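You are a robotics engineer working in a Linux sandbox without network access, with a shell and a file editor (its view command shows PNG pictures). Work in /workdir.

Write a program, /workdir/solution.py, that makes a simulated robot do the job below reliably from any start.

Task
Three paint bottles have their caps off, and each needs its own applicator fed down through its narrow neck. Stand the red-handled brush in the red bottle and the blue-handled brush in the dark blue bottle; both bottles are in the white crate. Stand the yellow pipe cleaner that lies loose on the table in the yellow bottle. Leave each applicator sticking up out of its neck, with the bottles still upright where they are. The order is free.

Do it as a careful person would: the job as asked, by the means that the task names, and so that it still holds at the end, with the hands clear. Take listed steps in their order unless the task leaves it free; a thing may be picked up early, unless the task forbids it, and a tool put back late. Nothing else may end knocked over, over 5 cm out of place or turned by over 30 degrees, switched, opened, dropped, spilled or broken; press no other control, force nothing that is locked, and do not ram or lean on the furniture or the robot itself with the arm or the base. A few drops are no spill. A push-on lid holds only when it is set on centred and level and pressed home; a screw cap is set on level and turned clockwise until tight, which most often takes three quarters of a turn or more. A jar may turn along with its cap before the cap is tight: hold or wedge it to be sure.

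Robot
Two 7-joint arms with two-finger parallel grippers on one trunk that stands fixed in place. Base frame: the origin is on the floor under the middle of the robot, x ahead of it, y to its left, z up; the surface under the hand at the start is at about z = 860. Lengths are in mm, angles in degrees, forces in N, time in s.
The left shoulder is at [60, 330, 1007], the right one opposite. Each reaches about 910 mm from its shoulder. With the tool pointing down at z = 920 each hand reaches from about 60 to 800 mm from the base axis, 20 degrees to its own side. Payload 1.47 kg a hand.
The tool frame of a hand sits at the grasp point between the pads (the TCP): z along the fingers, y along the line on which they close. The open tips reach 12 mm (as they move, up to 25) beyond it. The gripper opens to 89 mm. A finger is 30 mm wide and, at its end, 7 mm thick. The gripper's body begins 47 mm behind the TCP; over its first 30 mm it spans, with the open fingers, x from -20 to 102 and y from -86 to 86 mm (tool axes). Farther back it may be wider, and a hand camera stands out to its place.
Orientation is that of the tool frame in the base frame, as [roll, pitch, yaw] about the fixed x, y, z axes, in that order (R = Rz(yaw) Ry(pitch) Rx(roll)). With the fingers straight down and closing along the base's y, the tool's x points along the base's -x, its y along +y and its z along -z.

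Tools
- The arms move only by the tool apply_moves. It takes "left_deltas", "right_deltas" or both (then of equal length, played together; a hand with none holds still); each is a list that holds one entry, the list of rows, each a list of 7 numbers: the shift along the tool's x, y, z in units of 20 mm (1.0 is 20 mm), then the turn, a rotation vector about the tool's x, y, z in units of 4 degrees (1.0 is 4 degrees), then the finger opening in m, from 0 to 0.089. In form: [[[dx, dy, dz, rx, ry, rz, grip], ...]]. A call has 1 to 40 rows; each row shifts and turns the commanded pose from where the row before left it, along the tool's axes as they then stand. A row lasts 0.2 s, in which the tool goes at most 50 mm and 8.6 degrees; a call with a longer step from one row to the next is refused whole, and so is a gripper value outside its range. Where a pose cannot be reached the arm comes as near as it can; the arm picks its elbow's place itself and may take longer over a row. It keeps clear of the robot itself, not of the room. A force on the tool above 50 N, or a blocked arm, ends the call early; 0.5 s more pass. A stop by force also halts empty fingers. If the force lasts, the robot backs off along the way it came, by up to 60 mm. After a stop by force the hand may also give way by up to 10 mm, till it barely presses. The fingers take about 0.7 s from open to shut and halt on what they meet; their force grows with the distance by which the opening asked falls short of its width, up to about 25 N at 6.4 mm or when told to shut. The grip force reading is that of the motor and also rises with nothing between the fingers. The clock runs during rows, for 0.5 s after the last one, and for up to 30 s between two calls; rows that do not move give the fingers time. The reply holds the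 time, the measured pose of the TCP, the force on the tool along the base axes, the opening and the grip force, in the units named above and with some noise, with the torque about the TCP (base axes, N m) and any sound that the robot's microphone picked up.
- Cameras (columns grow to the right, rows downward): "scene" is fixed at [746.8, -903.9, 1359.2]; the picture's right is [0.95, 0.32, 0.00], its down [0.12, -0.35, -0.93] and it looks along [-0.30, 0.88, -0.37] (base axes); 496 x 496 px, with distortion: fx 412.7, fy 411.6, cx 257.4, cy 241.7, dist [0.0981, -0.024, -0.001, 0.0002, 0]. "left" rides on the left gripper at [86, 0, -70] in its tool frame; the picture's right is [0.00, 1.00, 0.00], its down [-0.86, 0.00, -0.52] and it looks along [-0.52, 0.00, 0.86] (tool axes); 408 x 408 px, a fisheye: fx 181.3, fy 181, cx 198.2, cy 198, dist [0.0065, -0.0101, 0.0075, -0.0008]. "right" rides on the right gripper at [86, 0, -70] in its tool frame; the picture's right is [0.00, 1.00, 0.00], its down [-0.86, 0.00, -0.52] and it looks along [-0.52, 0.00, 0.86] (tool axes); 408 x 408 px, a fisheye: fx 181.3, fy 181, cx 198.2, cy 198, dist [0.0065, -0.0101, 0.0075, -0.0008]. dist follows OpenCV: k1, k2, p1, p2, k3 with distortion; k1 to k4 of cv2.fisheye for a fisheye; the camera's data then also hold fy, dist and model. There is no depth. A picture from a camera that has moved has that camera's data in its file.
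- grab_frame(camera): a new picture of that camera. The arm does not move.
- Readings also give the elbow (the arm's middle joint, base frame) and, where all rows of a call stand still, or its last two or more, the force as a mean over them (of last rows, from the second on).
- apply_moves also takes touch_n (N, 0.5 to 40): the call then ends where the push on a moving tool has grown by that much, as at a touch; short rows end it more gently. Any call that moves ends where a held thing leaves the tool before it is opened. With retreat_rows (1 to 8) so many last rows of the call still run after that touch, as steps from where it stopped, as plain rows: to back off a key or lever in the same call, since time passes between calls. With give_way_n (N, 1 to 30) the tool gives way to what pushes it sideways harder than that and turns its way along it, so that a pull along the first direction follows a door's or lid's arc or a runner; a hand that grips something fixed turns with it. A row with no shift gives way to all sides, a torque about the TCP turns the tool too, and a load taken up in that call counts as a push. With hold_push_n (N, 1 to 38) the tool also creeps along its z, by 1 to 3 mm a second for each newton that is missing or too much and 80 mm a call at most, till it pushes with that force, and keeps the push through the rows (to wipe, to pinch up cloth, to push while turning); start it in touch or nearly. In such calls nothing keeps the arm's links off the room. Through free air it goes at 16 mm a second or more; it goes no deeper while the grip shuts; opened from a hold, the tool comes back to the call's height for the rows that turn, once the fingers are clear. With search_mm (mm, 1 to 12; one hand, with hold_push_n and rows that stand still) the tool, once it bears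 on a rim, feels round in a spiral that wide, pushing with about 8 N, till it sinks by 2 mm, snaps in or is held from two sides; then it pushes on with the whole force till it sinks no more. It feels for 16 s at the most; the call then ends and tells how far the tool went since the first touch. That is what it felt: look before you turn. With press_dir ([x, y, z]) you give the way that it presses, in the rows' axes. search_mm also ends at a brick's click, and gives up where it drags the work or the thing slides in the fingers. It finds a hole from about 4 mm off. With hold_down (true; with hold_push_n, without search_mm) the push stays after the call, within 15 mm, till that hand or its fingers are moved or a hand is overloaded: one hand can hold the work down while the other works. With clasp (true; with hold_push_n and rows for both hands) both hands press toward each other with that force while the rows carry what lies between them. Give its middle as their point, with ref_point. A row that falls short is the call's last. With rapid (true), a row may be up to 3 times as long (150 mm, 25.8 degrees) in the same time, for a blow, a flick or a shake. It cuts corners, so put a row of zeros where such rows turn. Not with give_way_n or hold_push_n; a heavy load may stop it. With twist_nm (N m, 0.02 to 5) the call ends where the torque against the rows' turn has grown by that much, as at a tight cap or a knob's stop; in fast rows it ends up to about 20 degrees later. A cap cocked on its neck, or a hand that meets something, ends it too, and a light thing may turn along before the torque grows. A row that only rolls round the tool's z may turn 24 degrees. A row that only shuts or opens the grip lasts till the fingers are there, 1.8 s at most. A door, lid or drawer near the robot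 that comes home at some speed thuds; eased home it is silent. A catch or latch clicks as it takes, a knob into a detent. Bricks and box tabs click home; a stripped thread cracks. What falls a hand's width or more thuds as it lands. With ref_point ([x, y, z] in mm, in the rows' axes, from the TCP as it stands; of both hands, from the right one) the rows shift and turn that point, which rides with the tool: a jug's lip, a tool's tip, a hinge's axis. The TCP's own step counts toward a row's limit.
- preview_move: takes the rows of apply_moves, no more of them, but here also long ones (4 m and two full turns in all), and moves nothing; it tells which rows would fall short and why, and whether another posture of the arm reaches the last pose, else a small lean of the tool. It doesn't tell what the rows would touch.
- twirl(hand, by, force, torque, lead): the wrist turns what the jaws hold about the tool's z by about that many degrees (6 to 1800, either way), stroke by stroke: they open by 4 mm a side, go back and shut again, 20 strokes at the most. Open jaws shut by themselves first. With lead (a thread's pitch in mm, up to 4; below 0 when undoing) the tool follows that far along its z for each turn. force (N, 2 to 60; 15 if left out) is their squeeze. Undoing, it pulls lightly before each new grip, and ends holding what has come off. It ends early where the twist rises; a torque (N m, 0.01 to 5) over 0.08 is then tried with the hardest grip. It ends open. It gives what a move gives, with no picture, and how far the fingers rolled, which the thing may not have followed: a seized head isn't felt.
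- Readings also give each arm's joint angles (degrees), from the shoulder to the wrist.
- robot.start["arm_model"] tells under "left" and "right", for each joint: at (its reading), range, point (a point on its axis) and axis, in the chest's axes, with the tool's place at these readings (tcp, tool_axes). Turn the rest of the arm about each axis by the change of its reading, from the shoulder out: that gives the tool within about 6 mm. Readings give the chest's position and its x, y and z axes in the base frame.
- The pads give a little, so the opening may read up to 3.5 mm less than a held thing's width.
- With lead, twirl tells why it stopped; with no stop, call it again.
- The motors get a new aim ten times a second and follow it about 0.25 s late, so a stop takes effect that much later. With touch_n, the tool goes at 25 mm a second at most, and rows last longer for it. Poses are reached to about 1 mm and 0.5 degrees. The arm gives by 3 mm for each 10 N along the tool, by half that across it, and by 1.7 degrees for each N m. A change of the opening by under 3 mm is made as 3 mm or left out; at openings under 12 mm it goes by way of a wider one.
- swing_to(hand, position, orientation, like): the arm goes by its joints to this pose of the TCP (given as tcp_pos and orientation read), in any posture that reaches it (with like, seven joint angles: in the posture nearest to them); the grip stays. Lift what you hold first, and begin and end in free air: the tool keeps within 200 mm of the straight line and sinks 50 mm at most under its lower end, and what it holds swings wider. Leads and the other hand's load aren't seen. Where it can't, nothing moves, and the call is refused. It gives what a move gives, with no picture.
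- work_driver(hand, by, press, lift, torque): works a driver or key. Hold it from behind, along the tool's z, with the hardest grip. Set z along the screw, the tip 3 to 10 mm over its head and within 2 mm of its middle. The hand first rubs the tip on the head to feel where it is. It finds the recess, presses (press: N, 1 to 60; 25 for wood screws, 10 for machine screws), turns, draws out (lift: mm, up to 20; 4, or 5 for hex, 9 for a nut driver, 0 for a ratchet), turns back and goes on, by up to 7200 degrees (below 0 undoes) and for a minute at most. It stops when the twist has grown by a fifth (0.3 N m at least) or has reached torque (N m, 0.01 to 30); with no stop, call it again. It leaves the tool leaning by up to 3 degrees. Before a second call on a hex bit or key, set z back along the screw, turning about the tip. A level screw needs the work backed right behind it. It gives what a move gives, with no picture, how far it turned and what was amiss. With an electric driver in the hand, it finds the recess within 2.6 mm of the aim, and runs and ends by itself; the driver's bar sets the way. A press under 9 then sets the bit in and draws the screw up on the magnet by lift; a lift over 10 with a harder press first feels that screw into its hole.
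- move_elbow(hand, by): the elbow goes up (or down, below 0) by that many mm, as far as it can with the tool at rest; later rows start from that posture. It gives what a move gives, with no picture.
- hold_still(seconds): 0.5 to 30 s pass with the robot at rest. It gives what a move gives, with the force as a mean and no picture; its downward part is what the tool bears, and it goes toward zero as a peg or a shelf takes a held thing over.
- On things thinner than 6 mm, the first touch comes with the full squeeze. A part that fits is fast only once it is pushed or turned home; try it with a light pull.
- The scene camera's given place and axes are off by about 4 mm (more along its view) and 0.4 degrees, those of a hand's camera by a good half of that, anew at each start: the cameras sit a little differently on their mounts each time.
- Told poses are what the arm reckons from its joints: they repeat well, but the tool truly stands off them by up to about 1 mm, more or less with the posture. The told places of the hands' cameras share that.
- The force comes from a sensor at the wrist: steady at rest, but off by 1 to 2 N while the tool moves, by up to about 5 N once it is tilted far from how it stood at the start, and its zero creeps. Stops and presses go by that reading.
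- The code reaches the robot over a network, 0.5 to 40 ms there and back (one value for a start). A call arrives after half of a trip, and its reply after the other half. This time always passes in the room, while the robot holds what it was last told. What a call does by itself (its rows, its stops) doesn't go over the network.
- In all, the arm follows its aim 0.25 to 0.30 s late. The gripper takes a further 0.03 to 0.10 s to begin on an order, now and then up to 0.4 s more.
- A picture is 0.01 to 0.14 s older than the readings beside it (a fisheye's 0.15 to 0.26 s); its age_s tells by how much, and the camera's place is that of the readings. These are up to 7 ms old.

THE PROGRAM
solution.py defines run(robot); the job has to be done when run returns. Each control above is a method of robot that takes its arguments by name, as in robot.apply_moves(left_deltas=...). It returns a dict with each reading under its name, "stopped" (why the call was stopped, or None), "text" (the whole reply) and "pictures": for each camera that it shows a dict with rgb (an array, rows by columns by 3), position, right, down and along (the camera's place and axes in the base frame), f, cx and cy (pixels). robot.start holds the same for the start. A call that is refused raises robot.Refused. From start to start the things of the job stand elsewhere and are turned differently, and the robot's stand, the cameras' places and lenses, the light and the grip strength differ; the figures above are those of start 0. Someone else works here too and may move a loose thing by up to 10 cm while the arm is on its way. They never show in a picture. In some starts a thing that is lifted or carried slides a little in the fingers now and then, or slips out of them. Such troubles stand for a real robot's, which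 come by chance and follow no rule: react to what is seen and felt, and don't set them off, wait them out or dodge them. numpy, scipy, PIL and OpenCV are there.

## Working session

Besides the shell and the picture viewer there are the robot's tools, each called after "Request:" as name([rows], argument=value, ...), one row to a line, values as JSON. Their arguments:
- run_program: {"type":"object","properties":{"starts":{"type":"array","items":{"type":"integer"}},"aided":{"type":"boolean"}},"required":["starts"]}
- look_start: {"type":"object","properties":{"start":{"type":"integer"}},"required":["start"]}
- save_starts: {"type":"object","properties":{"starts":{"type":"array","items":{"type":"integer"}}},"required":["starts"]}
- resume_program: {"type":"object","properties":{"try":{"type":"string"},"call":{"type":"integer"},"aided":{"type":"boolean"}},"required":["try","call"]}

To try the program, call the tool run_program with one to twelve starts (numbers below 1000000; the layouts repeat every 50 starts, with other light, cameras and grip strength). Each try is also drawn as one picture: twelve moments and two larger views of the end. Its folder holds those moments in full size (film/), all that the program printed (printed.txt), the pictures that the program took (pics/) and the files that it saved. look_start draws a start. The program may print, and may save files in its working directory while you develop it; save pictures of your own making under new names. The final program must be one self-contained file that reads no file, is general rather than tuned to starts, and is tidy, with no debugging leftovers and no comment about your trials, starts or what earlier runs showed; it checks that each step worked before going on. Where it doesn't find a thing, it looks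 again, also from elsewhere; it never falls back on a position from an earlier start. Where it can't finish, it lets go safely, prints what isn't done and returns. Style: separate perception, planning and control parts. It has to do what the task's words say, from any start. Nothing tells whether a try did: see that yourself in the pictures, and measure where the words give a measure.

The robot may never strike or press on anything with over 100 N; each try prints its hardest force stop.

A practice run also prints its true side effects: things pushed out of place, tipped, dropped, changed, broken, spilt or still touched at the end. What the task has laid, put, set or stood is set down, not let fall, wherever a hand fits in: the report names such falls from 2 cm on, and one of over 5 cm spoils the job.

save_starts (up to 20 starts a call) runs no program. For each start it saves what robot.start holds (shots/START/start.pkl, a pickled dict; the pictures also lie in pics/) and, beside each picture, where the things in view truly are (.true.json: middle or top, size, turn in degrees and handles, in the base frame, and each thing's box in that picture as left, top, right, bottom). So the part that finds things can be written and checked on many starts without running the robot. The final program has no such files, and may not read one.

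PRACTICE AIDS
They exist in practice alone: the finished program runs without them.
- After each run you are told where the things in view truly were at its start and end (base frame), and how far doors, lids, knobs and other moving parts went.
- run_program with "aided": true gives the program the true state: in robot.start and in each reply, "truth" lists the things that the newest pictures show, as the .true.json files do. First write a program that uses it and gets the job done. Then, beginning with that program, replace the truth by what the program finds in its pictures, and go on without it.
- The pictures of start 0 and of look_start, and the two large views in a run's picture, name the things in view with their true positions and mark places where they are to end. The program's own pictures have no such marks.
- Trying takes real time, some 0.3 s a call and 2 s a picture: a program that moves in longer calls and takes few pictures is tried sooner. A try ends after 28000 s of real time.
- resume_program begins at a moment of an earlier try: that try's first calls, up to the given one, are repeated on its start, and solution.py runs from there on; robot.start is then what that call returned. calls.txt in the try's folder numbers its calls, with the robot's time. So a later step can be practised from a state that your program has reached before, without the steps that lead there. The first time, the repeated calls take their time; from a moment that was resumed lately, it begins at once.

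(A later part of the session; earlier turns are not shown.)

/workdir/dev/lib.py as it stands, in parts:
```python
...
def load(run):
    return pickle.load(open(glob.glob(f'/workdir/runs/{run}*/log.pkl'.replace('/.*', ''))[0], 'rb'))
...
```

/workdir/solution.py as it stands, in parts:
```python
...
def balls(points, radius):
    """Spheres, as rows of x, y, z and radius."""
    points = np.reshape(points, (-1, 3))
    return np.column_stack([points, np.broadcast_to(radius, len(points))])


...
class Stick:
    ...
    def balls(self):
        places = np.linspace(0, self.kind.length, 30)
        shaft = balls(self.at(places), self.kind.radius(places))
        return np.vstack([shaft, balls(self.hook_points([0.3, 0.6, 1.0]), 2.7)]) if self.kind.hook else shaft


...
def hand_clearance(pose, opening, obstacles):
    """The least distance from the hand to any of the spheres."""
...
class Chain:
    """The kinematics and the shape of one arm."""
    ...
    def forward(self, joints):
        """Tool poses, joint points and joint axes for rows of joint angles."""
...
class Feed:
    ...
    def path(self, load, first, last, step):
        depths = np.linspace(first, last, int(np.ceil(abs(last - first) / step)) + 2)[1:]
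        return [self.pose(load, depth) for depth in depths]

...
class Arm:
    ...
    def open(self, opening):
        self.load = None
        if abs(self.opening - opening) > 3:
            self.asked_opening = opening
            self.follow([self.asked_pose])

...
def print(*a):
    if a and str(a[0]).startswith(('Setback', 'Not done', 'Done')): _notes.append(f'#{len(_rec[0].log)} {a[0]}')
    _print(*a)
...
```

```bash
cd /workdir; cat src/a_geometry.py src/b_perception.py
```

```text
"""Stands two brushes and a pipe cleaner in their paint bottles.

Each applicator is pinched off the table by the right hand and handed over in
the air.  The left hand takes it by its upper end and feeds it down the neck,
while the camera of the right hand checks how it sits in the fingers.

Lengths are in mm, angles in degrees, poses are 4 x 4 matrices in the base frame.
"""
from dataclasses import dataclass, replace
from itertools import islice, product

import cv2
import numpy as np
from scipy import ndimage
from scipy.spatial.transform import Rotation

TABLE = 860.0
UP = np.array([0.0, 0.0, 1.0])

CAMERA_PLACE = np.array([86.0, 0.0, -70.0])  # in the tool frame
CAMERA_AXES = np.array([[0.0, -0.8559, -0.5171], [1.0, 0.0, 0.0], [0.0, -0.5171, 0.8559]])
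FINGER_REACH = 25.0  # of the nearly shut finger tips beyond the TCP

BOTTLE_HEIGHT = 146.0
BOTTLE_DEPTH = 143.0  # from the rim to the floor inside
BOTTLE_RADIUS = 26.0
NECK_RADIUS = 10.5
CRATE_FLOOR = TABLE + 7.0
RIM_HEIGHTS = {"red": CRATE_FLOOR + BOTTLE_HEIGHT, "blue": CRATE_FLOOR + BOTTLE_HEIGHT, "yellow": TABLE + BOTTLE_HEIGHT}


class Setback(Exception):
    """A step did not work out; the text tells what was seen or felt."""


# ============================================================== geometry

def unit(vector):
    vector = np.asarray(vector, float)
    return vector / np.linalg.norm(vector, axis=-1, keepdims=True)


def heading(angle):
    return np.array([np.cos(np.radians(angle)), np.sin(np.radians(angle)), 0.0])


def azimuth(vector):
    return np.degrees(np.arctan2(vector[1], vector[0]))


def angle_between(a, b):
    return np.degrees(np.arccos(np.clip(unit(a) @ unit(b), -1, 1)))


def turn(axis, angle):
    return Rotation.from_rotvec(unit(axis) * np.radians(angle)).as_matrix()


def across(vector, axis):
    """The unit vector along the part of `vector` that is square to `axis`."""
    axis = unit(axis)
    return unit(vector - axis * np.dot(vector, axis))


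def make_pose(point, axes):
    pose = np.eye(4)
    pose[:3, :3], pose[:3, 3] = axes, point
    return pose


def pointing(point, z, x):
    """The pose at `point` with this z axis and its x axis as near to `x` as can be."""
    z, x = unit(z), across(np.asarray(x, float), z)
    return make_pose(point, np.column_stack([x, np.cross(z, x), z]))


def reaching(point, direction, dip):
    """The tool pose that points `dip` below the horizontal, its camera on the upper side."""
    ahead = heading(direction)
    sin, cos = np.sin(np.radians(dip)), np.cos(np.radians(dip))
    return pointing(point, cos * ahead - sin * UP, sin * ahead + cos * UP)


def roll_pitch_yaw(pose):
    axes = pose[:3, :3]
    yaw = azimuth(axes[:, 0])
    rest = turn(UP, -yaw) @ axes
    return [*np.degrees([np.arctan2(-rest[1, 2], rest[1, 1]), np.arctan2(-rest[2, 0], rest[0, 0])]).tolist(), float(yaw)]


def with_camera_at(eye, pose):
    """The pose with the same axes that has its camera at `eye`."""
    return make_pose(eye - pose[:3, :3] @ CAMERA_PLACE, pose[:3, :3])


def shifted(pose, by):
    return make_pose(pose[:3, 3] + by, pose[:3, :3])


def backed_off(pose, by):
    return shifted(pose, -by * pose[:3, 2])


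def transform(pose, points):
    return np.asarray(points) @ pose[:3, :3].T + pose[:3, 3]


def gap(a, b):
    """Distance and angle between two poses."""
    angle = Rotation.from_matrix(a[:3, :3].T @ b[:3, :3]).magnitude()
    return np.linalg.norm(a[:3, 3] - b[:3, 3]), np.degrees(angle)


def between(a, b, step, step_angle=8.0):
    """Evenly spaced poses after `a` up to `b`."""
    distance, angle = gap(a, b)
    count = int(max(1, np.ceil(distance / step), np.ceil(angle / step_angle)))
    spin = Rotation.from_matrix(a[:3, :3].T @ b[:3, :3]).as_rotvec()
    return [make_pose(a[:3, 3] + share * (b[:3, 3] - a[:3, 3]),
                      a[:3, :3] @ Rotation.from_rotvec(share * spin).as_matrix())
            for share in np.arange(1, count + 1) / count]


def balls(points, radius):
    """Spheres, as rows of x, y, z and radius."""
    points = np.reshape(points, (-1, 3))
    return np.column_stack([points, np.broadcast_to(radius, len(points))])


@dataclass(frozen=True)
class Kind:
    """An applicator.  Places along it count from the end that goes into the paint."""
    name: str
    colour: str
    length: float  # of the straight part
    profile: tuple  # places and the radii there
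    dyed_from: float  # where the colour begins
    pinch_at: tuple  # best, lowest and highest place for the hand that picks it up
    hold_at: float  # place for the hand that feeds it in
    least_depth: float  # of the tip in the bottle before it may be let go
    hook: tuple = None  # how far the bent upper end goes on, and how far to the side

    def radius(self, places):
        return np.interp(places, *self.profile)


BRUSH_PROFILE = ((0, 12, 29, 59, 90, 150, 225), (0.8, 2.8, 2.8, 3.3, 4.5, 3.7, 1.3))
BLUE_BRUSH = Kind("blue brush", "blue", 225.0, BRUSH_PROFILE, 59.0, (105.0, 65.0, 140.0), 190.0, 135.0)
RED_BRUSH = replace(BLUE_BRUSH, name="red brush", colour="red")
PIPE_CLEANER = Kind("pipe cleaner", "yellow", 151.0, ((0, 151), (2.7, 2.7)), 0.0, (62.0, 17.0, 82.0), 131.0,
                    least_depth=98.0, hook=(11.5, 17.0))  # the paint bears it from about that depth on


@dataclass(frozen=True)
class Stick:
    """An applicator at some place."""
    kind: Kind
    tip: np.ndarray
    axis: np.ndarray  # from the tip to the upper end
    bend: np.ndarray  # square to the axis: the side to which a hook points

    def at(self, places):
        return self.tip + np.multiply.outer(places, self.axis)

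    def place_of(self, point):
        return float((point - self.tip) @ self.axis)

    def moved(self, pose):
        return Stick(self.kind, transform(pose, self.tip), pose[:3, :3] @ self.axis, pose[:3, :3] @ self.bend)

    def flipped(self):
        return replace(self, tip=self.at(self.kind.length), axis=-self.axis)

    def slid(self, by):
        return replace(self, tip=self.at(by))

    def offset_from(self, other):
        """How far the farther end lies from that of `other`."""
        ends = [0.0, self.kind.length]
        return np.linalg.norm(self.at(ends) - other.at(ends), axis=1).max()

    def hook_points(self, shares):
        onward, aside = self.kind.hook
        return self.at(self.kind.length) + np.outer(shares, onward * self.axis + aside * self.bend)

    def balls(self):
        places = np.linspace(0, self.kind.length, 30)
        shaft = balls(self.at(places), self.kind.radius(places))
        return np.vstack([shaft, balls(self.hook_points([0.3, 0.6, 1.0]), 2.7)]) if self.kind.hook else shaft


def distance_to_axis(stick, point):
    return np.linalg.norm(point - stick.at(stick.place_of(point)))


def bottle_balls(neck):
    """Spheres that fill the upright bottle whose rim is centred at `neck`."""
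    depths = np.arange(38.0, BOTTLE_HEIGHT, 10.0)
    return np.vstack([balls(neck - np.outer(depths, UP), BOTTLE_RADIUS + 1),
                      balls([neck - 5 * UP + 7 * heading(a) for a in range(0, 360, 60)], 6.0)])


# ============================================================== perception

# Edges of one finger and of the gripper's body, from point to point in the tool frame,
# as the hand's own camera sees them with the jaws wide open.
HAND_OUTLINE = np.reshape([
    [16.2, -52.8, -25.6, 15.8, -53.0, -6.8], [16.8, -51.4, -4.0, 16.7, -51.4, 8.4],
    [16.5, -51.5, 10.3, 16.5, -47.2, 10.7], [13.2, -44.4, 11.0, -8.3, -44.7, 11.5],
    [-12.5, -44.3, 9.0, -13.7, -44.8, -19.7], [25.8, -34.2, -46.7, 20.5, -45.4, -47.2],
    [28.2, -45.4, -54.6, 28.0, -46.9, -64.2]], (-1, 2, 3))

# A colour shows by the lesser of two weighted sums of red, green and blue.
STICK_DYES = {"red": ((1, -1, 0), (1, 0, -1)), "blue": ((-1, 0, 1), (0, -2, 2)), "yellow": ((-1, 2, -1), (1, 0, -1))}
BOTTLE_DYES = {"red": ((1, -1, 0), (1, 0, -1)), "blue": ((-2, 0, 2), (-2, 2, 0)), "yellow": ((-0.8, 1.8, -1), (1, 0, -1))}
NECK_SCORES = {"red": 0.36, "blue": 0.26, "yellow": 0.27}  # the least that a neck gets from close above


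class View:
    """A picture of a hand's fisheye camera, with the camera's place."""

    def __init__(self, picture, tool, opening, mount_error):
        self.rgb = picture["rgb"]
        self.tool = tool
        self.eye = np.array(picture["position"], float) + tool[:3, :3] @ mount_error
        self.axes = np.column_stack([picture["right"], picture["down"], picture["along"]])
        self.focal = np.array([picture["f"], picture["fy"]])
        self.centre = np.array([picture["cx"], picture["cy"]])
        self.lens = np.r_[np.array(picture["dist"])[::-1], 1.0]
        self.room = np.where(self.room_mask(opening)[..., None], self.rgb, np.nan).astype(np.float32)

    def project(self, local):
        radius = np.hypot(local[..., 0], local[..., 1]) + 1e-9
        angle = np.arctan2(radius, local[..., 2]).clip(max=1.4)
        scale = angle * np.polyval(self.lens, angle ** 2) / radius
        return local[..., :2] * scale[..., None] * self.focal + self.centre

    def pixels(self, points):
        return self.project((np.asarray(points) - self.eye) @ self.axes)

    def room_mask(self, opening):
        """The pixels that show neither the hand itself nor the black corners."""
        mask = np.zeros(self.rgb.shape[:2], np.uint8)
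        cv2.circle(mask, (mask.shape[1] // 2, mask.shape[0] // 2), int(0.47 * mask.shape[0]), 1, -1)
        mask[int(self.pixels(transform(self.tool, [26.0, 38.0, -44.0]))[1]):] = 0
        inner, tip = opening / 2, FINGER_REACH - 13.5 * (opening / 89) ** 2
        for side, (near, far, end) in product((1, -1), ((-0.5, 10, tip + 1), (8, 45, tip - 34))):
            corners = list(product((-16, 17), (side * (inner + near), side * (inner + far)), (-50, end)))
            outline = cv2.convexHull(self.pixels(transform(self.tool, corners)).round().astype(np.int32))
            cv2.fillConvexPoly(mask, outline, 0)
        return mask > 0

    def colours(self, points):
        """What the picture shows at a grid of points; NaN where they are out of sight."""
        return cv2.remap(self.room, self.pixels(points).astype(np.float32), None, cv2.INTER_LINEAR,
                         borderValue=(np.nan,) * 3)


def blur(image, sigma):
    return cv2.GaussianBlur(np.asarray(image, np.float32), (0, 0), sigma)


def soft(values, half):
    """Squeezes values into -1 to 1; `half` goes to one half."""
    return values / (np.abs(values) + half)


def average(layers, weights=None):
    """The weighted mean of maps, leaving out where one has no value; NaN where none has."""
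    layers = np.asarray(layers)
    weights = np.isfinite(layers) * (1.0 if weights is None else np.asarray(weights))
    total = weights.sum(axis=0)
    return (np.nan_to_num(layers) * weights).sum(axis=0) / np.where(total > 0, total, np.nan)


def dye(colours, sums):
    """How strongly colours tend to a hue, whatever their brightness."""
    return (colours @ np.float32(sums).T).min(axis=-1) / (colours.sum(axis=-1) + 40)


def grid(frame, reach_x, reach_y, step):
    """Points on the x-y plane of a frame, around its origin."""
    xs, ys = (np.arange(-(reach // step), reach // step + 1) * step for reach in (reach_x, reach_y))
    return frame[:3, 3] + xs[None, :, None] * frame[:3, 0] + ys[:, None, None] * frame[:3, 1]


def level(x, y, z):
    return make_pose([x, y, z], np.eye(3))


def find_mount_error(view):
    """How far a camera sits from its told place, by where it sees the open hand."""
    edges = np.concatenate([HAND_OUTLINE, HAND_OUTLINE[:, ::-1] * [1, -1, 1]])
    points = np.linspace(edges[:, 0], edges[:, 1], 8).reshape(-1, 3)

    def pixels(places):
        return view.project((places - CAMERA_PLACE) @ CAMERA_AXES)

    along = unit(pixels(points + 0.01 * np.tile(edges[:, 1] - edges[:, 0], (8, 1))) - pixels(points))
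    slopes = np.gradient(blur(np.log(view.rgb.mean(axis=2) + 20), 0.9))
    error = np.zeros(3)
    for span, count in ((9.0, 19), (1.0, 7), (0.3, 7)):
        trials = error + np.array(list(product(np.linspace(-span, span, count), repeat=3)))
        where = pixels(points - trials[:, None])[..., ::-1].transpose(2, 0, 1)
        down, right = (ndimage.map_coordinates(slope, where, order=1) for slope in slopes)
        error = trials[np.tanh(4 * (right * along[:, 1] - down * along[:, 0])).mean(axis=1).argmax()]
    return error


# -------------------------------------------------------------- applicators

def ridges(image, step):
    """How far each cell stands out from both its flanks, above and below it in the map."""
    known = np.isfinite(image)
    smooth = blur(np.nan_to_num(image), 1.3 / step) / blur(known, 1.3 / step).clip(1e-3)
    smooth[~known] = np.nan
    flank = int(round(7.5 / step))
    return smooth - np.fmax(np.roll(smooth, flank, axis=0), np.roll(smooth, -flank, axis=0))


@dataclass(frozen=True)
class Match:
    """A fitted stick.  The score is above zero where the pictures speak for it."""
    score: float
    stick: Stick


def best_of(matches):
    return max(matches, key=lambda match: match.score)


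def match_stick(kind, cues_at, frame, reach, angles, step):
    """The best fit of a stick on the x-y plane of `frame`.

    The stick's middle lies within `reach` (along x, along y) of the origin and its axis at one of
    the `angles` from x.  `cues_at` turns a grid of points into a list of (map, half, first place):
    the stick may show in that map as a ridge of height `half` or more, and from that place up it should.
    What is out of sight counts neither for nor against a fit.
    """
    guard, doubt = 16.0, 0.3
    half_length = kind.length / 2 + guard
    sin = np.abs(np.sin(np.radians(angles))).max()
    cues = cues_at(grid(frame, reach[0] + half_length, reach[1] + half_length * sin + 12, step))
    middle = np.array(cues[0][0].shape[::-1]) // 2
    places = np.arange(-(half_length // step), half_length // step + 1) * step + kind.length / 2
    inside = (places >= 0) & (places <= kind.length)
    matches = []
    for angle in angles:
        spin = turn(UP, angle)[:2, :2]
        free = (np.abs(spin) @ reach // step).astype(int)
        edge = (np.array([half_length, 12]) // step).astype(int)
        to_map = np.column_stack([spin, middle - spin @ (free + edge)])
        score = 0
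        for image, half, first in cues:
            turned = cv2.warpAffine(np.float32(image), to_map, 2 * (free + edge) + 1, borderValue=np.nan,
                                    flags=cv2.INTER_LINEAR | cv2.WARP_INVERSE_MAP)
            evidence = np.nan_to_num(soft(ridges(turned, step), half).clip(0) - doubt)
            score += cv2.filter2D(evidence.clip(min=0), -1, np.where(inside, 1.0, -1.0)[None])
            score += cv2.filter2D(evidence.clip(max=0), -1, 1.0 * (inside & (places >= first))[None])
        score = score[edge[1]:-edge[1], edge[0]:-edge[0]] / (len(cues) * inside.sum())
        cell = np.array(np.unravel_index(score.argmax(), score.shape))
        axis = frame[:3, :3] @ heading(angle)
        centre = transform(frame, [*spin @ (cell[::-1] - free) * step, 0])
        matches.append(Match(float(score.max()), Stick(kind, centre - kind.length / 2 * axis, axis, -frame[:3, 2])))
    return best_of(matches)


def frame_of(stick, normal):
    """The frame at the stick's middle with x along it and z along `normal`."""
    return pointing(stick.at(stick.kind.length / 2), normal, stick.axis)


def search_stick(guess, cues_at, normal, reach, swing):
    """A coarse search within `reach` and `swing` degrees of a guess, and then a fine one."""
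    match = match_stick(guess.kind, cues_at, frame_of(guess, normal), reach, np.arange(-swing, swing + 1, 2.5), 1.5)
    match = match_stick(guess.kind, cues_at, frame_of(match.stick, normal), (8, 4), np.arange(-2, 2.1, 0.25), 0.5)
    return Match(match.score, replace(match.stick, bend=across(guess.bend, match.stick.axis)))


def dye_seen(kind, sightings, points):
    """The stick's colour at a grid of points.  A sighting is a view and the pose of the points' frame in it."""
    return average([dye(view.colours(transform(pose, points)), STICK_DYES[kind.colour]).clip(0) for view, pose in sightings])


def fit_hook(stick, sightings):
    """The stick, slid along its axis and turned about it so that its tip and its hook are best seen.

    The score tells how well the hook shows beside the shaft; in line with it, it counts for nothing.
    """
    slides, turns, near_tip = np.arange(-16, 16.1, 0.5), np.arange(-180, 180, 5.0), np.arange(1.0, 9.0)
    bends = np.array([turn(stick.axis, angle) @ stick.bend for angle in turns])
    hooks = np.vstack([replace(stick, bend=bend).hook_points(np.linspace(0.25, 0.95, 8)) for bend in bends])
    points = np.vstack([stick.at(near_tip), stick.at(-near_tip), hooks]) + np.outer(slides, stick.axis)[:, None]
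    tip_scores, hook_scores, weights = [], [], []
    for view, pose in sightings:
        shaft = np.nan_to_num(dye_seen(stick.kind, [(view, pose)], stick.at(np.arange(20, stick.kind.length, 5)[None])))
        seen = dye_seen(stick.kind, [(view, pose)], points) / max(np.percentile(shaft, 65), 0.05)
        inside, outside, hook = np.split(np.nan_to_num(seen.clip(max=1) - 0.45), [len(near_tip), 2 * len(near_tip)], axis=1)
        sight = transform(np.linalg.inv(pose), view.eye) - stick.at(stick.kind.length / 2)
        aside = np.abs((hooks - stick.tip) @ unit(np.cross(stick.axis, sight))) - stick.kind.radius(0)
        telling = np.clip(aside / (1 + np.linalg.norm(sight) / 120), 0, 1)
        tip_scores.append((inside - outside).mean(axis=1, keepdims=True))
        hook_scores.append(np.minimum(hook, hook * telling).reshape(len(slides), len(turns), -1).mean(axis=2))
        weights.append(1 / np.linalg.norm(sight))
    hook = np.average(hook_scores, 0, weights)
    scores = hook + 0.5 * np.average(tip_scores, 0, weights) + 0.03 * np.cos(np.radians(turns))
    slide, angle = np.unravel_index(scores.argmax(), scores.shape)
    return Match(hook[slide, angle], replace(stick.slid(slides[slide]), bend=bends[angle]))


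def right_way_round(stick, sightings, doubt=0.1):
    """The stick or its flipped self: the hook is at the upper end, the bare ferrule near the lower."""
    if stick.kind.hook:
        kept, flipped = fit_hook(stick, sightings), fit_hook(stick.flipped(), sightings)
        return flipped.stick if flipped.score > kept.score + doubt else kept.stick
    ferrule = np.linspace(0.55, 0.9, 10) * stick.kind.dyed_from
    kept, flipped = average(dye_seen(stick.kind, sightings, np.array([stick.at(ferrule), stick.flipped().at(ferrule)])).T)
    return stick.flipped() if flipped < kept - 0.03 else stick


def table_cues(kind, views, bare_end=True):
    """A lying stick shows by its colour; the bare end of a brush shows by its contrast alone."""
    def cues_at(points):
        colours = [view.colours(points) for view in views]
        cues = [(average([dye(seen, STICK_DYES[kind.colour]) for seen in colours]), 0.04, kind.dyed_from)]
        if kind.dyed_from and bare_end:
            size = int(10 / np.linalg.norm(points[0, 1] - points[0, 0])) * 2 + 1
            usual = [cv2.medianBlur(np.nan_to_num(seen, nan=90).astype(np.uint8), size) for seen in colours]
            odd = [np.abs(np.log((seen + 20) / (plain + 20.0))).mean(axis=2) for seen, plain in zip(colours, usual)]
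            cues.append((average(odd), 0.1, 0.0))
        return cues
    return cues_at


def find_lying(kind, views, centre, reach):
    """The applicator that lies anywhere within `reach` (along x, along y) of `centre`, or None."""
    frame = level(*centre[:2], TABLE + kind.radius(kind.length / 2))
    rough = match_stick(kind, table_cues(kind, views, bare_end=False), frame, reach, np.arange(0, 180, 3.0), 2.5)
    match = best_of(search_stick(way, table_cues(kind, views), UP, (kind.dyed_from + 12, 6), 2.5)
                    for way in (rough.stick, rough.stick.flipped()))
    if min(rough.score, match.score) < 0.05:
        return None
    return right_way_round(match.stick, [(view, np.eye(4)) for view in views], doubt=0.0)


def confirm_lying(stick, view):
    """The stick as seen from close by, if it still lies about where it was, or None."""
    match = search_stick(stick, table_cues(stick.kind, [view]), UP, (100, 8), 5)
    if match.score < 0.03 or match.stick.offset_from(stick) > 25:
        return None
    return right_way_round(match.stick, [(view, np.eye(4))]) if stick.kind.hook else match.stick


def change(view, other, points):
    """How much two pictures from one place differ at a grid of points, exposure aside."""
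    gain = np.nanmedian((view.room + 5) / (other.room + 5), axis=(0, 1))
    return np.abs(np.log((view.colours(points) + 14) / (other.colours(points) * gain + 14))).mean(axis=2)


def find_held(load, sightings, backdrops, slide=35.0):
    """How a stick sits in the fingers, in the tool frame, or None.

    Each sighting is a view and the pose of the holding tool; its backdrop is a view from the same
    place with the tool elsewhere.  Flat pads keep the stick in the tool's x-z plane.
    """
    def cues_at(points):
        hidden = np.where((np.abs(points[..., 0]) < 24) & (points[..., 2] < FINGER_REACH + 8), np.nan, 0)
        changes = [change(view, backdrop, transform(tool, points)) for (view, tool), backdrop in zip(sightings, backdrops)]
        return ([(seen + hidden, 0.15, 0.0) for seen in changes]
                + [(dye_seen(load.kind, sightings, points) + hidden, 0.06, load.kind.dyed_from)])

    normal = np.array([0.0, 1.0, 0.0])
    guess = replace(load, tip=load.tip * [1, 0, 1], axis=across(load.axis, normal))
    match = search_stick(guess, cues_at, normal, (slide, 45), 35)
    return match.stick if match.score > 0.05 else None


def is_standing(kind, neck, view, backdrop):
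    """Whether something of the stick's colour has come to stick up out of the neck."""
    height = min(kind.length + (kind.hook[0] if kind.hook else 0) - BOTTLE_DEPTH, 60.0)
    points = grid(pointing(neck + (height / 2 + 3) * UP, (view.eye - neck) * [1, 1, 0], UP), height / 2 - 3, 28, 1.0)
    gained = dye(view.colours(points), STICK_DYES[kind.colour]) - dye(backdrop.colours(points), STICK_DYES[kind.colour])
    evidence = soft(np.nan_to_num(change(view, backdrop, points)), 0.2) + soft(np.nan_to_num(gained), 0.08)
    return (evidence.max(axis=0) - np.median(evidence, axis=0)).mean() > 0.45


# -------------------------------------------------------------- bottles

def ring(radius, width, step):
    """A ring-shaped kernel that sums to one, and the outward directions in it."""
    offsets = np.arange(-((radius + 2 * width) // step), (radius + 2 * width) // step + 1) * step
    x, y = np.meshgrid(offsets, offsets)
    distance = np.hypot(x, y) + 1e-6
    kernel = np.exp(-0.5 * ((distance - radius) / width) ** 2)
    return kernel / kernel.sum(), x / distance, y / distance


def neck_scores(colour, views, centre, reach, step):
    """For each point of a grid at the rim's height, how much it looks like a dark hole over coloured shoulders."""
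    points = grid(level(*centre[:2], RIM_HEIGHTS[colour]), reach[0] + 36, reach[1] + 36, step)
    rim, outward_x, outward_y = ring(NECK_RADIUS, max(0.7, 0.6 * step), step)
    shoulders, surround = ring(19.5, 2.5, step)[0], ring(34.0, 2.5, step)[0]
    holes, dyes, weights = [], [], []
    for view in views:
        seen = view.colours(points)
        slope_y, slope_x = np.nan_to_num(np.gradient(blur(np.log(seen.max(axis=2) + 12), 0.7 / step), step))
        size = np.hypot(slope_x, slope_y) + 0.1
        holes.append(cv2.filter2D(slope_x / size, -1, rim * outward_x) + cv2.filter2D(slope_y / size, -1, rim * outward_y))
        hue = soft(np.nan_to_num(dye(view.colours(points - 24 * UP), BOTTLE_DYES[colour])), 0.15).clip(0)
        dyes.append(cv2.filter2D(hue, -1, shoulders) - 0.4 * cv2.filter2D(hue, -1, surround))
        in_sight = cv2.filter2D(np.isfinite(seen[..., 0]).astype(np.float32), -1, shoulders) > 0.85
        weights.append(in_sight * unit(view.eye - points)[..., 2].clip(0) ** 4)
    trust = np.minimum(np.sum(weights, axis=0) / 0.4, 1)
    scores = trust * np.sqrt(np.nan_to_num(average(holes, weights).clip(0) * average(dyes, weights).clip(0)))
    edge = int(36 // step)
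    return scores[edge:-edge, edge:-edge], points[edge:-edge, edge:-edge]


def find_necks(colours, views, centre, reach, decoys):
    """Rough centres of the rims, by colour, of bottles that stand near each other within `reach` of `centre`.

    Decoys are places that did not bear a closer look; they count for less.
    """
    step, near = 1.5, 130.0
    maps = {colour: neck_scores(colour, views, centre, reach, step) for colour in colours}
    for (scores, points), decoy in product(maps.values(), decoys):
        scores[np.linalg.norm(points - decoy, axis=2) < 30] *= 0.6
    necks = {}
    for colour, (scores, points) in maps.items():
        company = sum(ndimage.maximum_filter(maps[other][0], int(2 * near / step)) for other in colours if other != colour)
        best = (scores + company).argmax()
        if scores.flat[best] > 0.5 * NECK_SCORES[colour]:
            necks[colour] = points.reshape(-1, 3)[best]
    return necks


def confirm_neck(colour, views, neck):
    """The exact centre of the rim, from views close above it, or None."""
    scores, points = neck_scores(colour, views, neck, (22, 22), 0.5)
    return points.reshape(-1, 3)[scores.argmax()] if scores.max() > NECK_SCORES[colour] else None


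def is_in_place(colour, views, neck):
    """Whether views from the side show the bottle about where it was measured."""
    return neck_scores(colour, views, neck, (12, 12), 1.0)[0].max() > 0.4 * NECK_SCORES[colour]


# -------------------------------------------------------------- other things

def find_clutter(views, centre, reach):
    """Points on edges that stand above the table: where all views agree on a pattern."""
    step, heights = 2.0, np.arange(0.0, 150.0, 5.0)
    table = grid(level(*centre[:2], TABLE), *reach, step)
    agreement = []
    for height in heights:
        patterns = []
        for view in views:
            shade = np.log(view.colours(table + height * UP) + 20)
            detail = shade - blur(shade, 2.0)
            patterns.append(detail / np.sqrt(cv2.blur(np.nan_to_num(detail ** 2).mean(axis=2), (7, 7)) + 0.0012)[..., None])
        count = np.isfinite(patterns).all(axis=3).sum(axis=0)
        patterns = np.nan_to_num(patterns)
        shared = (patterns.sum(axis=0) ** 2 - (patterns ** 2).sum(axis=0)).mean(axis=2)
        agreement.append(cv2.blur(np.float32(shared / np.maximum(count * (count - 1), 12)), (7, 7)))
    agreement = np.array(agreement)
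    height = heights[agreement.argmax(axis=0)]
    raised = (agreement.max(axis=0) > 0.6) & (agreement.max(axis=0) > agreement[:3].max(axis=0) + 0.3) & (height > 15)
    raised = ndimage.binary_opening(raised, np.ones((2, 2)))
    return (table + height[..., None] * UP)[raised]


def columns(points, necks):
    """Spheres that fill the room under the points, leaving out the known bottles."""
    for neck in necks:
        points = points[np.linalg.norm(points[:, :2] - neck[:2], axis=1) > BOTTLE_RADIUS + 12]
    cells = {(x, y, z) for x, y, top in np.round((points - TABLE * UP) / 8) for z in np.arange(top, 0, -1)}
    return balls(8 * np.reshape(sorted(cells), (-1, 3)) + TABLE * UP, 6.0)
```

```bash
cd /workdir; dev/p.sh 016_start26 300 345 220; cat dev/p.sh
```

```text
  #298 474s apply pick_up/pinch/open r [398.4, 5.4, 1084.7] q [35, 0, 9, 98, 0, 82, -4] F [0.5, 0.3, -0.8] w 24.1 
  #299 482s apply pick_up/pinch/feel r [398.2, 5.2, 914.7] q [35, 4, 9, 120, -1, 54, -4] F [0.4, 0.1, -0.5] w 24.1 
  #300 pic right pick_up/pinch/look
  #301 483s apply pick_up/pinch/line r [397.4, 6.3, 898.4] q [35, 6, 10, 121, -1, 52, -4] F [0.3, -0.2, -1.3] w 24.1 
  #302 485s apply pick_up/pinch/feel r [397.8, 6.8, 885.3] q [35, 7, 10, 122, -1, 50, -4] F [0.7, -0.1, -0.5] w 24.1 STOP 9 (right hand): the force on the tool changed by as much as was asked; the 
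  #303 486s apply pick_up/pinch/grip r [397.8, 6.8, 885.2] q [35, 7, 10, 122, -1, 50, -4] F [0.6, 0.0, -1.2] w 2.5 
  #304 488s apply pick_up/pinch/line r [397.5, 6.3, 1083.9] q [34, 0, 10, 98, 0, 82, -5] F [0.0, -0.4, -1.2] w 2.5 
  #305 490s swing hand_over/offer/~ r [343.6, 42.8, 1164.8] q [26, -13, 3, 111, 50, 78, 33] F [-1.3, -0.9, -1.4] w 2.5 
  #306 492s swing hand_over/offer/~ r [425.6, -22.3, 1169.3] q [19, -25, -1, 142, 104, 62, 59] F [0.1, -0.2, -1.6] w 2.5 
  #307 496s swing hand_over/offer/~ l [340.2, 45.3, 1227.7] q [44, -55, 0, 157, 1, 2, 0] F [0.7, -0.7, -0.2] w 88.8 
  #308 pic left hand_over/offer/measure_load/look
  #309 497s apply hand_over/offer/measure_load/line r [419.1, -47.0, 1168.7] q [17, -28, -3, 144, 101, 65, 60] F [0.4, 0.2, -1.6] w 2.5 
  #310 pic left hand_over/offer/measure_load/look
  #311 498s apply hand_over/open l [340.2, 45.2, 1227.7] q [45, -55, 0, 157, 1, 2, 0] F [0.8, -0.5, 0.0] w 36.1 
  #312 501s swing hand_over/~ l [376.2, 24.8, 1278.7] q [44, -41, 0, 131, 6, 30, -7] F [0.6, -0.5, -0.4] w 36.1 
  #313 502s apply hand_over/line l [393.9, 5.3, 1264.1] q [44, -36, 0, 131, 6, 25, -8] F [0.9, -0.5, -0.1] w 36.1 
  #314 503s apply hand_over/line l [417.5, -20.2, 1243.8] q [44, -30, 0, 130, 7, 20, -8] F [0.5, -0.7, -0.5] w 36.1 
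  #315 504s apply hand_over/grip l [417.6, -20.0, 1243.2] q [44, -30, 0, 130, 6, 20, -8] F [1.5, 0.3, -0.3] w 2.8 
  #316 506s apply hand_over/open r [419.8, -47.3, 1168.9] q [17, -28, -3, 144, 101, 65, 60] F [0.2, -0.1, -1.7] w 36.1 
  #317 507s apply hand_over/line r [400.2, -135.0, 1169.1] q [11, -35, -14, 149, 87, 75, 64] F [0.5, 0.1, -2.1] w 36.1 
  #318 509s swing feed/aim/park/~ r [329.3, -470.4, 1200.2] q [-27, -40, -1, 116, 1, 88, -8] F [0.5, 0.5, -0.8] w 36.1 
  #319 510s apply feed/aim/open r [329.9, -469.6, 1200.0] q [-27, -40, 0, 116, 1, 88, -8] F [0.9, 0.4, -0.7] w 88.5 
  #320 512s swing feed/aim/~ l [264.2, -181.0, 1192.6] q [67, -19, 0, 130, 1, 9, 0] F [0.7, -0.5, -0.3] w 3.6 
  #321 517s swing feed/aim/watch_feed/~ r [198.2, -408.0, 1156.9] q [-54, -40, -5, 121, 20, 123, -73] F [-0.4, -0.3, -1.9] w 88.5 
  #322 refused swing_to it found no way there; nothing moved
  #323 518s swing feed/aim/watch_feed/~/swing r [173.9, -356.9, 1128.4] q [-67, -44, -7, 136, 28, 132, -107] F [-0.5, 0.1, -1.6] w 88.5 
  #324 refused swing_to it found no way there; nothing moved
  #325 519s swing feed/aim/watch_feed/~/swing/swing r [172.4, -333.4, 1124.1] q [-73, -46, -9, 143, 33, 136, -124] F [-0.2, 0.3, -1.6] w 88.5 
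  #326 refused swing_to it found no way there; nothing moved
Setback: the right arm would not swing: it found no way there; nothing moved.
  #327 522s swing feed/aim/park/~ r [329.6, -469.5, 1200.5] q [-27, -40, 0, 116, 1, 88, -8] F [0.5, 0.0, -0.8] w 88.5 
  #328 524s swing feed/aim/~ l [263.8, -181.7, 1191.3] q [67, -19, 0, 130, 1, 8, 0] F [0.5, -0.4, -0.1] w 3.6 
  #329 529s swing feed/aim/watch_feed/~ r [198.8, -407.9, 1156.7] q [-54, -40, -5, 121, 20, 123, -72] F [-0.6, -0.5, -1.1] w 88.5 
  #330 refused swing_to it found no way there; nothing moved
  #331 531s swing feed/aim/watch_feed/~/swing r [173.8, -356.5, 1128.5] q [-67, -44, -7, 136, 28, 132, -108] F [-0.6, -0.2, -1.6] w 88.5 
  #332 refused swing_to it found no way there; nothing moved
  #333 532s swing feed/aim/watch_feed/~/swing/swing r [172.6, -333.4, 1124.4] q [-73, -46, -9, 143, 33, 136, -124] F [-0.1, -0.1, -1.8] w 88.5 
  #334 refused swing_to it found no way there; nothing moved
Setback: the right arm would not swing: it found no way there; nothing moved.
  #335 535s swing feed/aim/park/~ r [329.4, -469.9, 1200.1] q [-27, -40, 0, 117, 1, 88, -8] F [0.6, -0.1, -0.8] w 88.5 
  #336 536s swing feed/aim/~ l [263.9, -181.7, 1191.4] q [67, -19, 0, 130, 1, 9, 0] F [0.6, -0.7, 0.1] w 3.6 
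  #337 540s swing feed/aim/watch_feed/~ r [198.6, -408.4, 1156.1] q [-54, -40, -5, 121, 20, 123, -73] F [-0.3, -0.4, -1.5] w 88.5 
  #338 refused swing_to it found no way there; nothing moved
  #339 542s swing feed/aim/watch_feed/~/swing r [173.5, -357.2, 1127.6] q [-67, -44, -7, 136, 28, 132, -107] F [-0.7, -0.4, -1.6] w 88.5 
  #340 refused swing_to it found no way there; nothing moved
  #341 543s swing feed/aim/watch_feed/~/swing/swing r [172.3, -333.0, 1124.1] q [-73, -47, -9, 143, 33, 136, -124] F [-0.7, 0.1, -1.8] w 88.5 
#!/bin/sh
# p.sh run from to
sed 's/persist\/<lambda>\/stand\///; s/travel\/reach\/swing/~/; s/ stopped in row/ STOP/' /workdir/runs/$1/printed.txt | sed -n "$2,$3p" | cut -c1-${4:-150}
```

```bash
cd /workdir; cat dev/lib.py | head -60; cat > dev/selfclear.py <<'E'
import sys,glob,pickle
sys.path.insert(0,'dev')
from lib import *
import solution as S, numpy as np
def own(ch,q,op=89):
    (tool,),(points,),_=ch.forward(q)
    col=S.balls(ch.shoulder-np.outer(np.arange(0,260,30),S.UP),55.0)
    up=S.balls(np.linspace(ch.shoulder,points[2],6),70.0)
    return S.hand_clearance(tool,op,np.vstack([col,up]))
rows=[];ref=[]
for p in sorted(glob.glob('runs/01[1-6]_*/log.pkl')):
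    start,log=pickle.load(open(p,'rb'))
    ch={s:S.Chain(start,s) for s in('left','right')}
    for n,(name,k,r,who) in enumerate(log,1):
        if name=='swing_to':
            h=k['hand']
            if isinstance(r,str): ref.append((round(own(ch[h],np.array(k['like']))),p[5:16],n,h,np.round(k['like']).astype(int).tolist(),who[-5:-2],r[:50]))
            else: rows.append((round(own(ch[h],np.array(r[h+'_joint angles']))),p[5:16],n,h,np.round(r[h+'_joint angles']).astype(int).tolist(),[w for w in who if w not in('run','persist','<lambda>','stand','travel','reach','swing','call')]))
rows.sort(key=lambda x:x[0])
print(len(rows),len(ref))
seen=set()
for r in rows[:60]:
    if (r[0],r[1]) not in seen: print(r)
    seen.add((r[0],r[1]))
seen=set()
for r in ref:
    if (r[0],r[1]) not in seen: print('REF',r)
    seen.add((r[0],r[1]))
E
python3 dev/selfclear.py | cut -c1-200 | head -70
```

```text
import glob, pickle, sys, numpy as np
src = ''.join(open(f).read() for f in sorted(glob.glob('/workdir/src/*.py')))
open('/tmp/srcall.py','w').write(src)
sys.path.insert(0,'/tmp')
import importlib, srcall
from srcall import *
np.set_printoptions(precision=1, suppress=True, linewidth=170)
def load(run):
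    return pickle.load(open(glob.glob(f'/workdir/runs/{run}*/log.pkl'.replace('/.*', ''))[0], 'rb'))
def pose_of(r, side):
    return make_pose(r[side + '_tcp_pos'], Rotation.from_euler('xyz', r[side + '_orientation'], degrees=True).as_matrix())
def view_of(log, n, err=np.zeros(3)):
    e = log[n - 1]; side = e[1]['camera']
    r = [x[2] for x in log[:n] if isinstance(x[2], dict) and side + '_tcp_pos' in x[2]][-1]
    return View(e[2]['pictures'][side], pose_of(r, side), r[side + '_opening'], err)
def save(name, ims, cols=None, sc=1):
    ims = [np.asarray(i) for i in ims]
    ims = [np.dstack([i] * 3) if i.ndim == 2 else i for i in ims]
    ims = [cv2.resize(np.clip(i, 0, 255).astype(np.uint8), None, fx=sc, fy=sc, interpolation=cv2.INTER_LINEAR) for i in ims]
    cols = cols or len(ims); h = max(i.shape[0] for i in ims) + 2; w = max(i.shape[1] for i in ims) + 2; rows = (len(ims) + cols - 1) // cols
    c = np.zeros((rows * h, cols * w, 3), np.uint8)
    for k, i in enumerate(ims): c[k // cols * h:k // cols * h + i.shape[0], k % cols * w:k % cols * w + i.shape[1]] = i
    cv2.imwrite('/workdir/v/' + name + '.png', c[:, :, ::-1])
def readings_at(log, n):
    return [x[2] for x in log[:n] if isinstance(x[2], dict) and 'left_tcp_pos' in x[2]][-1]
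class Run:
    def __init__(s, run):
        s.start, s.log = load(run); s.err = {}
        for n, e in enumerate(s.log, 1):
            if e[0] == 'grab_frame' and e[1]['camera'] not in s.err: s.err[e[1]['camera']] = find_mount_error(view_of(s.log, n))
    def view(s, n): return view_of(s.log, n, s.err[s.log[n - 1][1]['camera']])
    def pose(s, n, side): return pose_of(readings_at(s.log, n), side)
    def truth(s, n, name=None): return [t for t in s.log[n - 1][2].get('truth', []) if name in (None, t['name'])]
    def pics(s, who): return [n for n, e in enumerate(s.log, 1) if e[0] == 'grab_frame' and who in '/'.join(e[3])]
KIND = {k.name: k for k in KINDS}
def thaw(R, x):
    if isinstance(x, tuple) and x and isinstance(x[0], str) and x[0][0] == '@':
        if x[0] == '@view': return R.view(x[1])
        if x[0] == '@kind': return KIND[x[1]]
        if x[0] == '@stick': return Stick(KIND[x[1]], *x[2:])
        if x[0] == '@match': return Match(x[1], thaw(R, x[2]))
    if isinstance(x, list): return [thaw(R, y) for y in x]
    return x
def seen_of(run): return pickle.load(open(glob.glob(f'/workdir/runs/{run}*/seen.pkl'.replace('/.*', ''))[0], 'rb'))
def truth_near(R, n, name, near):
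    ts = [t for k in (n, n - 1) for t in R.truth(k, name)][:None if not R.truth(n, name) else len(R.truth(n, name))]
    return min(ts, key=lambda t: np.linalg.norm(np.array(t.get('centre', t.get('top'))) - near), default=None)
def stick_error(R, n, st):
    """along, across, yaw error of a stick in the base frame"""
    c = st.at(83.5) + 9 * st.bend if st.kind.hook else st.at(112.5)
    t = truth_near(R, n, 'pipe cleaner' if st.kind.hook else 'art brush', c)
    if t is None: return None
    d = c - t['centre']; a = d @ st.axis
    if abs(st.axis[2]) < .3: e = ((azimuth(st.axis) - t['yaw']) % 360 - 180) if not st.kind.hook else np.nan
    else: e = (azimuth(st.bend) - t["yaw"] - 78 + 180) % 360 - 180 if st.kind.hook else np.nan
    tilt = angle_between(st.axis, UP) - (t['tilt'] if st.kind.hook else 90 - t['tilt'])
    return a, np.linalg.norm(d - a * st.axis), e, tilt
def neck_truth(R, n, colour):
    for k in range(n, 0, -1):
        if isinstance(R.log[k - 1][2], dict) and (t := R.truth(k, 'paint ' + colour)): return np.array(t[0]['top']) + 142 * UP
2603 43
(7, '012_start0/', 224, 'right', [143, -50, 14, 151, -37, 140, 140], ['feed', 'aim', 'watch_feed'])
(8, '012_start0/', 205, 'right', [139, -48, 12, 151, -38, 140, 145], ['feed', 'aim', 'watch_feed'])
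(11, '012_start6/', 185, 'right', [145, -59, 32, 141, -32, 155, 126], ['feed', 'aim', 'watch_feed'])
(15, '012_start0/', 204, 'right', [136, -37, 26, 131, -26, 152, 151], ['feed', 'aim', 'watch_feed'])
(16, '012_start0/', 223, 'right', [140, -38, 29, 131, -25, 151, 146], ['feed', 'aim', 'watch_feed'])
(21, '012_start3/', 155, 'right', [145, -58, 32, 142, -34, 152, 116], ['feed', 'aim', 'watch_feed'])
(21, '012_start6/', 198, 'right', [140, -62, 35, 142, -35, 152, 119], ['rest', 'park'])
(29, '016_start26', 325, 'right', [-73, -47, -9, 144, 33, 137, -125], ['feed', 'aim', 'watch_feed'])
(30, '016_start26', 407, 'right', [-73, -47, -9, 144, 33, 137, -125], ['feed', 'aim', 'watch_feed'])
(31, '012_start3/', 168, 'right', [140, -61, 34, 142, -36, 149, 109], ['rest', 'park'])
(44, '013_start7/', 152, 'right', [145, -49, 16, 152, -45, 128, 124], ['feed', 'aim', 'watch_feed'])
(44, '016_start26', 323, 'right', [-67, -45, -8, 136, 29, 132, -108], ['feed', 'aim', 'watch_feed'])
(45, '016_start26', 405, 'right', [-67, -45, -8, 136, 29, 133, -108], ['feed', 'aim', 'watch_feed'])
(53, '012_start0/', 222, 'right', [65, -55, 10, 127, -13, 135, 70], ['feed', 'aim', 'watch_feed'])
(54, '012_start0/', 203, 'right', [56, -56, 11, 127, -13, 134, 68], ['feed', 'aim', 'watch_feed'])
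(65, '016_start26', 236, 'right', [22, -65, 0, 142, 0, 103, 23], ['pick_up'])
(71, '012_start0/', 129, 'right', [22, -64, 0, 142, 0, 102, 22], ['pick_up'])
(72, '013_start7/', 151, 'right', [60, -56, 13, 128, -17, 128, 56], ['feed', 'aim', 'watch_feed'])
(75, '012_start6/', 184, 'right', [60, -48, 15, 128, -14, 123, 61], ['feed', 'aim', 'watch_feed'])
(75, '016_start28', 216, 'right', [141, -43, 9, 150, -52, 123, 128], ['feed', 'aim', 'watch_feed'])
(76, '012_start0/', 211, 'right', [109, -51, 4, 138, -37, 127, 121], ['measure_neck'])
(78, '012_start6/', 186, 'right', [138, -41, 6, 149, -53, 124, 133], ['feed', 'aim', 'watch_feed'])
(80, '012_start3/', 154, 'right', [60, -48, 15, 129, -15, 121, 56], ['feed', 'aim', 'watch_feed'])
(84, '012_start0/', 212, 'right', [67, -60, 2, 146, -28, 95, 100], ['measure_neck'])
(84, '012_start6/', 199, 'right', [53, -52, 19, 129, -16, 120, 53], ['rest', 'park'])
(88, '016_start28', 215, 'right', [59, -53, 10, 128, -20, 125, 58], ['feed', 'aim', 'watch_feed'])
(89, '012_start3/', 169, 'right', [53, -51, 18, 130, -16, 118, 48], ['rest', 'park'])
(91, '016_start28', 228, 'right', [58, -53, 10, 128, -20, 124, 58], ['rest', 'park'])
(92, '012_start3/', 156, 'right', [137, -40, 6, 148, -54, 122, 123], ['feed', 'aim', 'watch_feed'])
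(92, '013_start7/', 164, 'right', [139, -50, 18, 144, -51, 130, 113], ['rest', 'park'])
(96, '012_start0/', 216, 'right', [83, -60, -2, 146, -32, 96, 93], ['measure_neck'])
(100, '011_start2/', 1, 'left', [5, -55, 0, 139, 4, 81, -15], ['locate', 'search_table', 'survey'])
REF (100, '012_start6/', 113, 'right', [19, -26, 0, 142, 105, 62, 60], ['hand_over', 'offer', 'travel'], 'it found no way there; nothing moved')
REF (100, '013_start11', 91, 'right', [19, -26, 0, 142, 105, 63, 59], ['hand_over', 'offer', 'travel'], 'it found no way there; nothing moved')
REF (100, '013_start13', 88, 'right', [18, -25, 0, 142, 105, 63, 59], ['hand_over', 'offer', 'travel'], 'it found no way there; nothing moved')
REF (100, '013_start17', 113, 'right', [24, -32, 10, 145, 51, -14, -48], ['offer', 'travel', 'reach'], 'it found no way there; nothing moved')
REF (100, '016_start20', 95, 'right', [23, -31, 11, 146, 52, -14, -50], ['offer', 'travel', 'reach'], 'it found no way there; nothing moved')
REF (100, '016_start24', 91, 'right', [19, -26, 0, 142, 105, 62, 60], ['hand_over', 'offer', 'travel'], 'it found no way there; nothing moved')
REF (100, '016_start25', 75, 'right', [23, -32, 11, 146, 52, -14, -50], ['offer', 'travel', 'reach'], 'it found no way there; nothing moved')
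REF (5, '016_start26', 322, 'right', [-89, -48, -4, 150, 37, 145, -149], ['aim', 'watch_feed', 'travel'], 'it found no way there; nothing moved')
REF (100, '016_start36', 152, 'right', [23, -32, 11, 146, 52, -14, -49], ['offer', 'travel', 'reach'], 'it found no way there; nothing moved')
```

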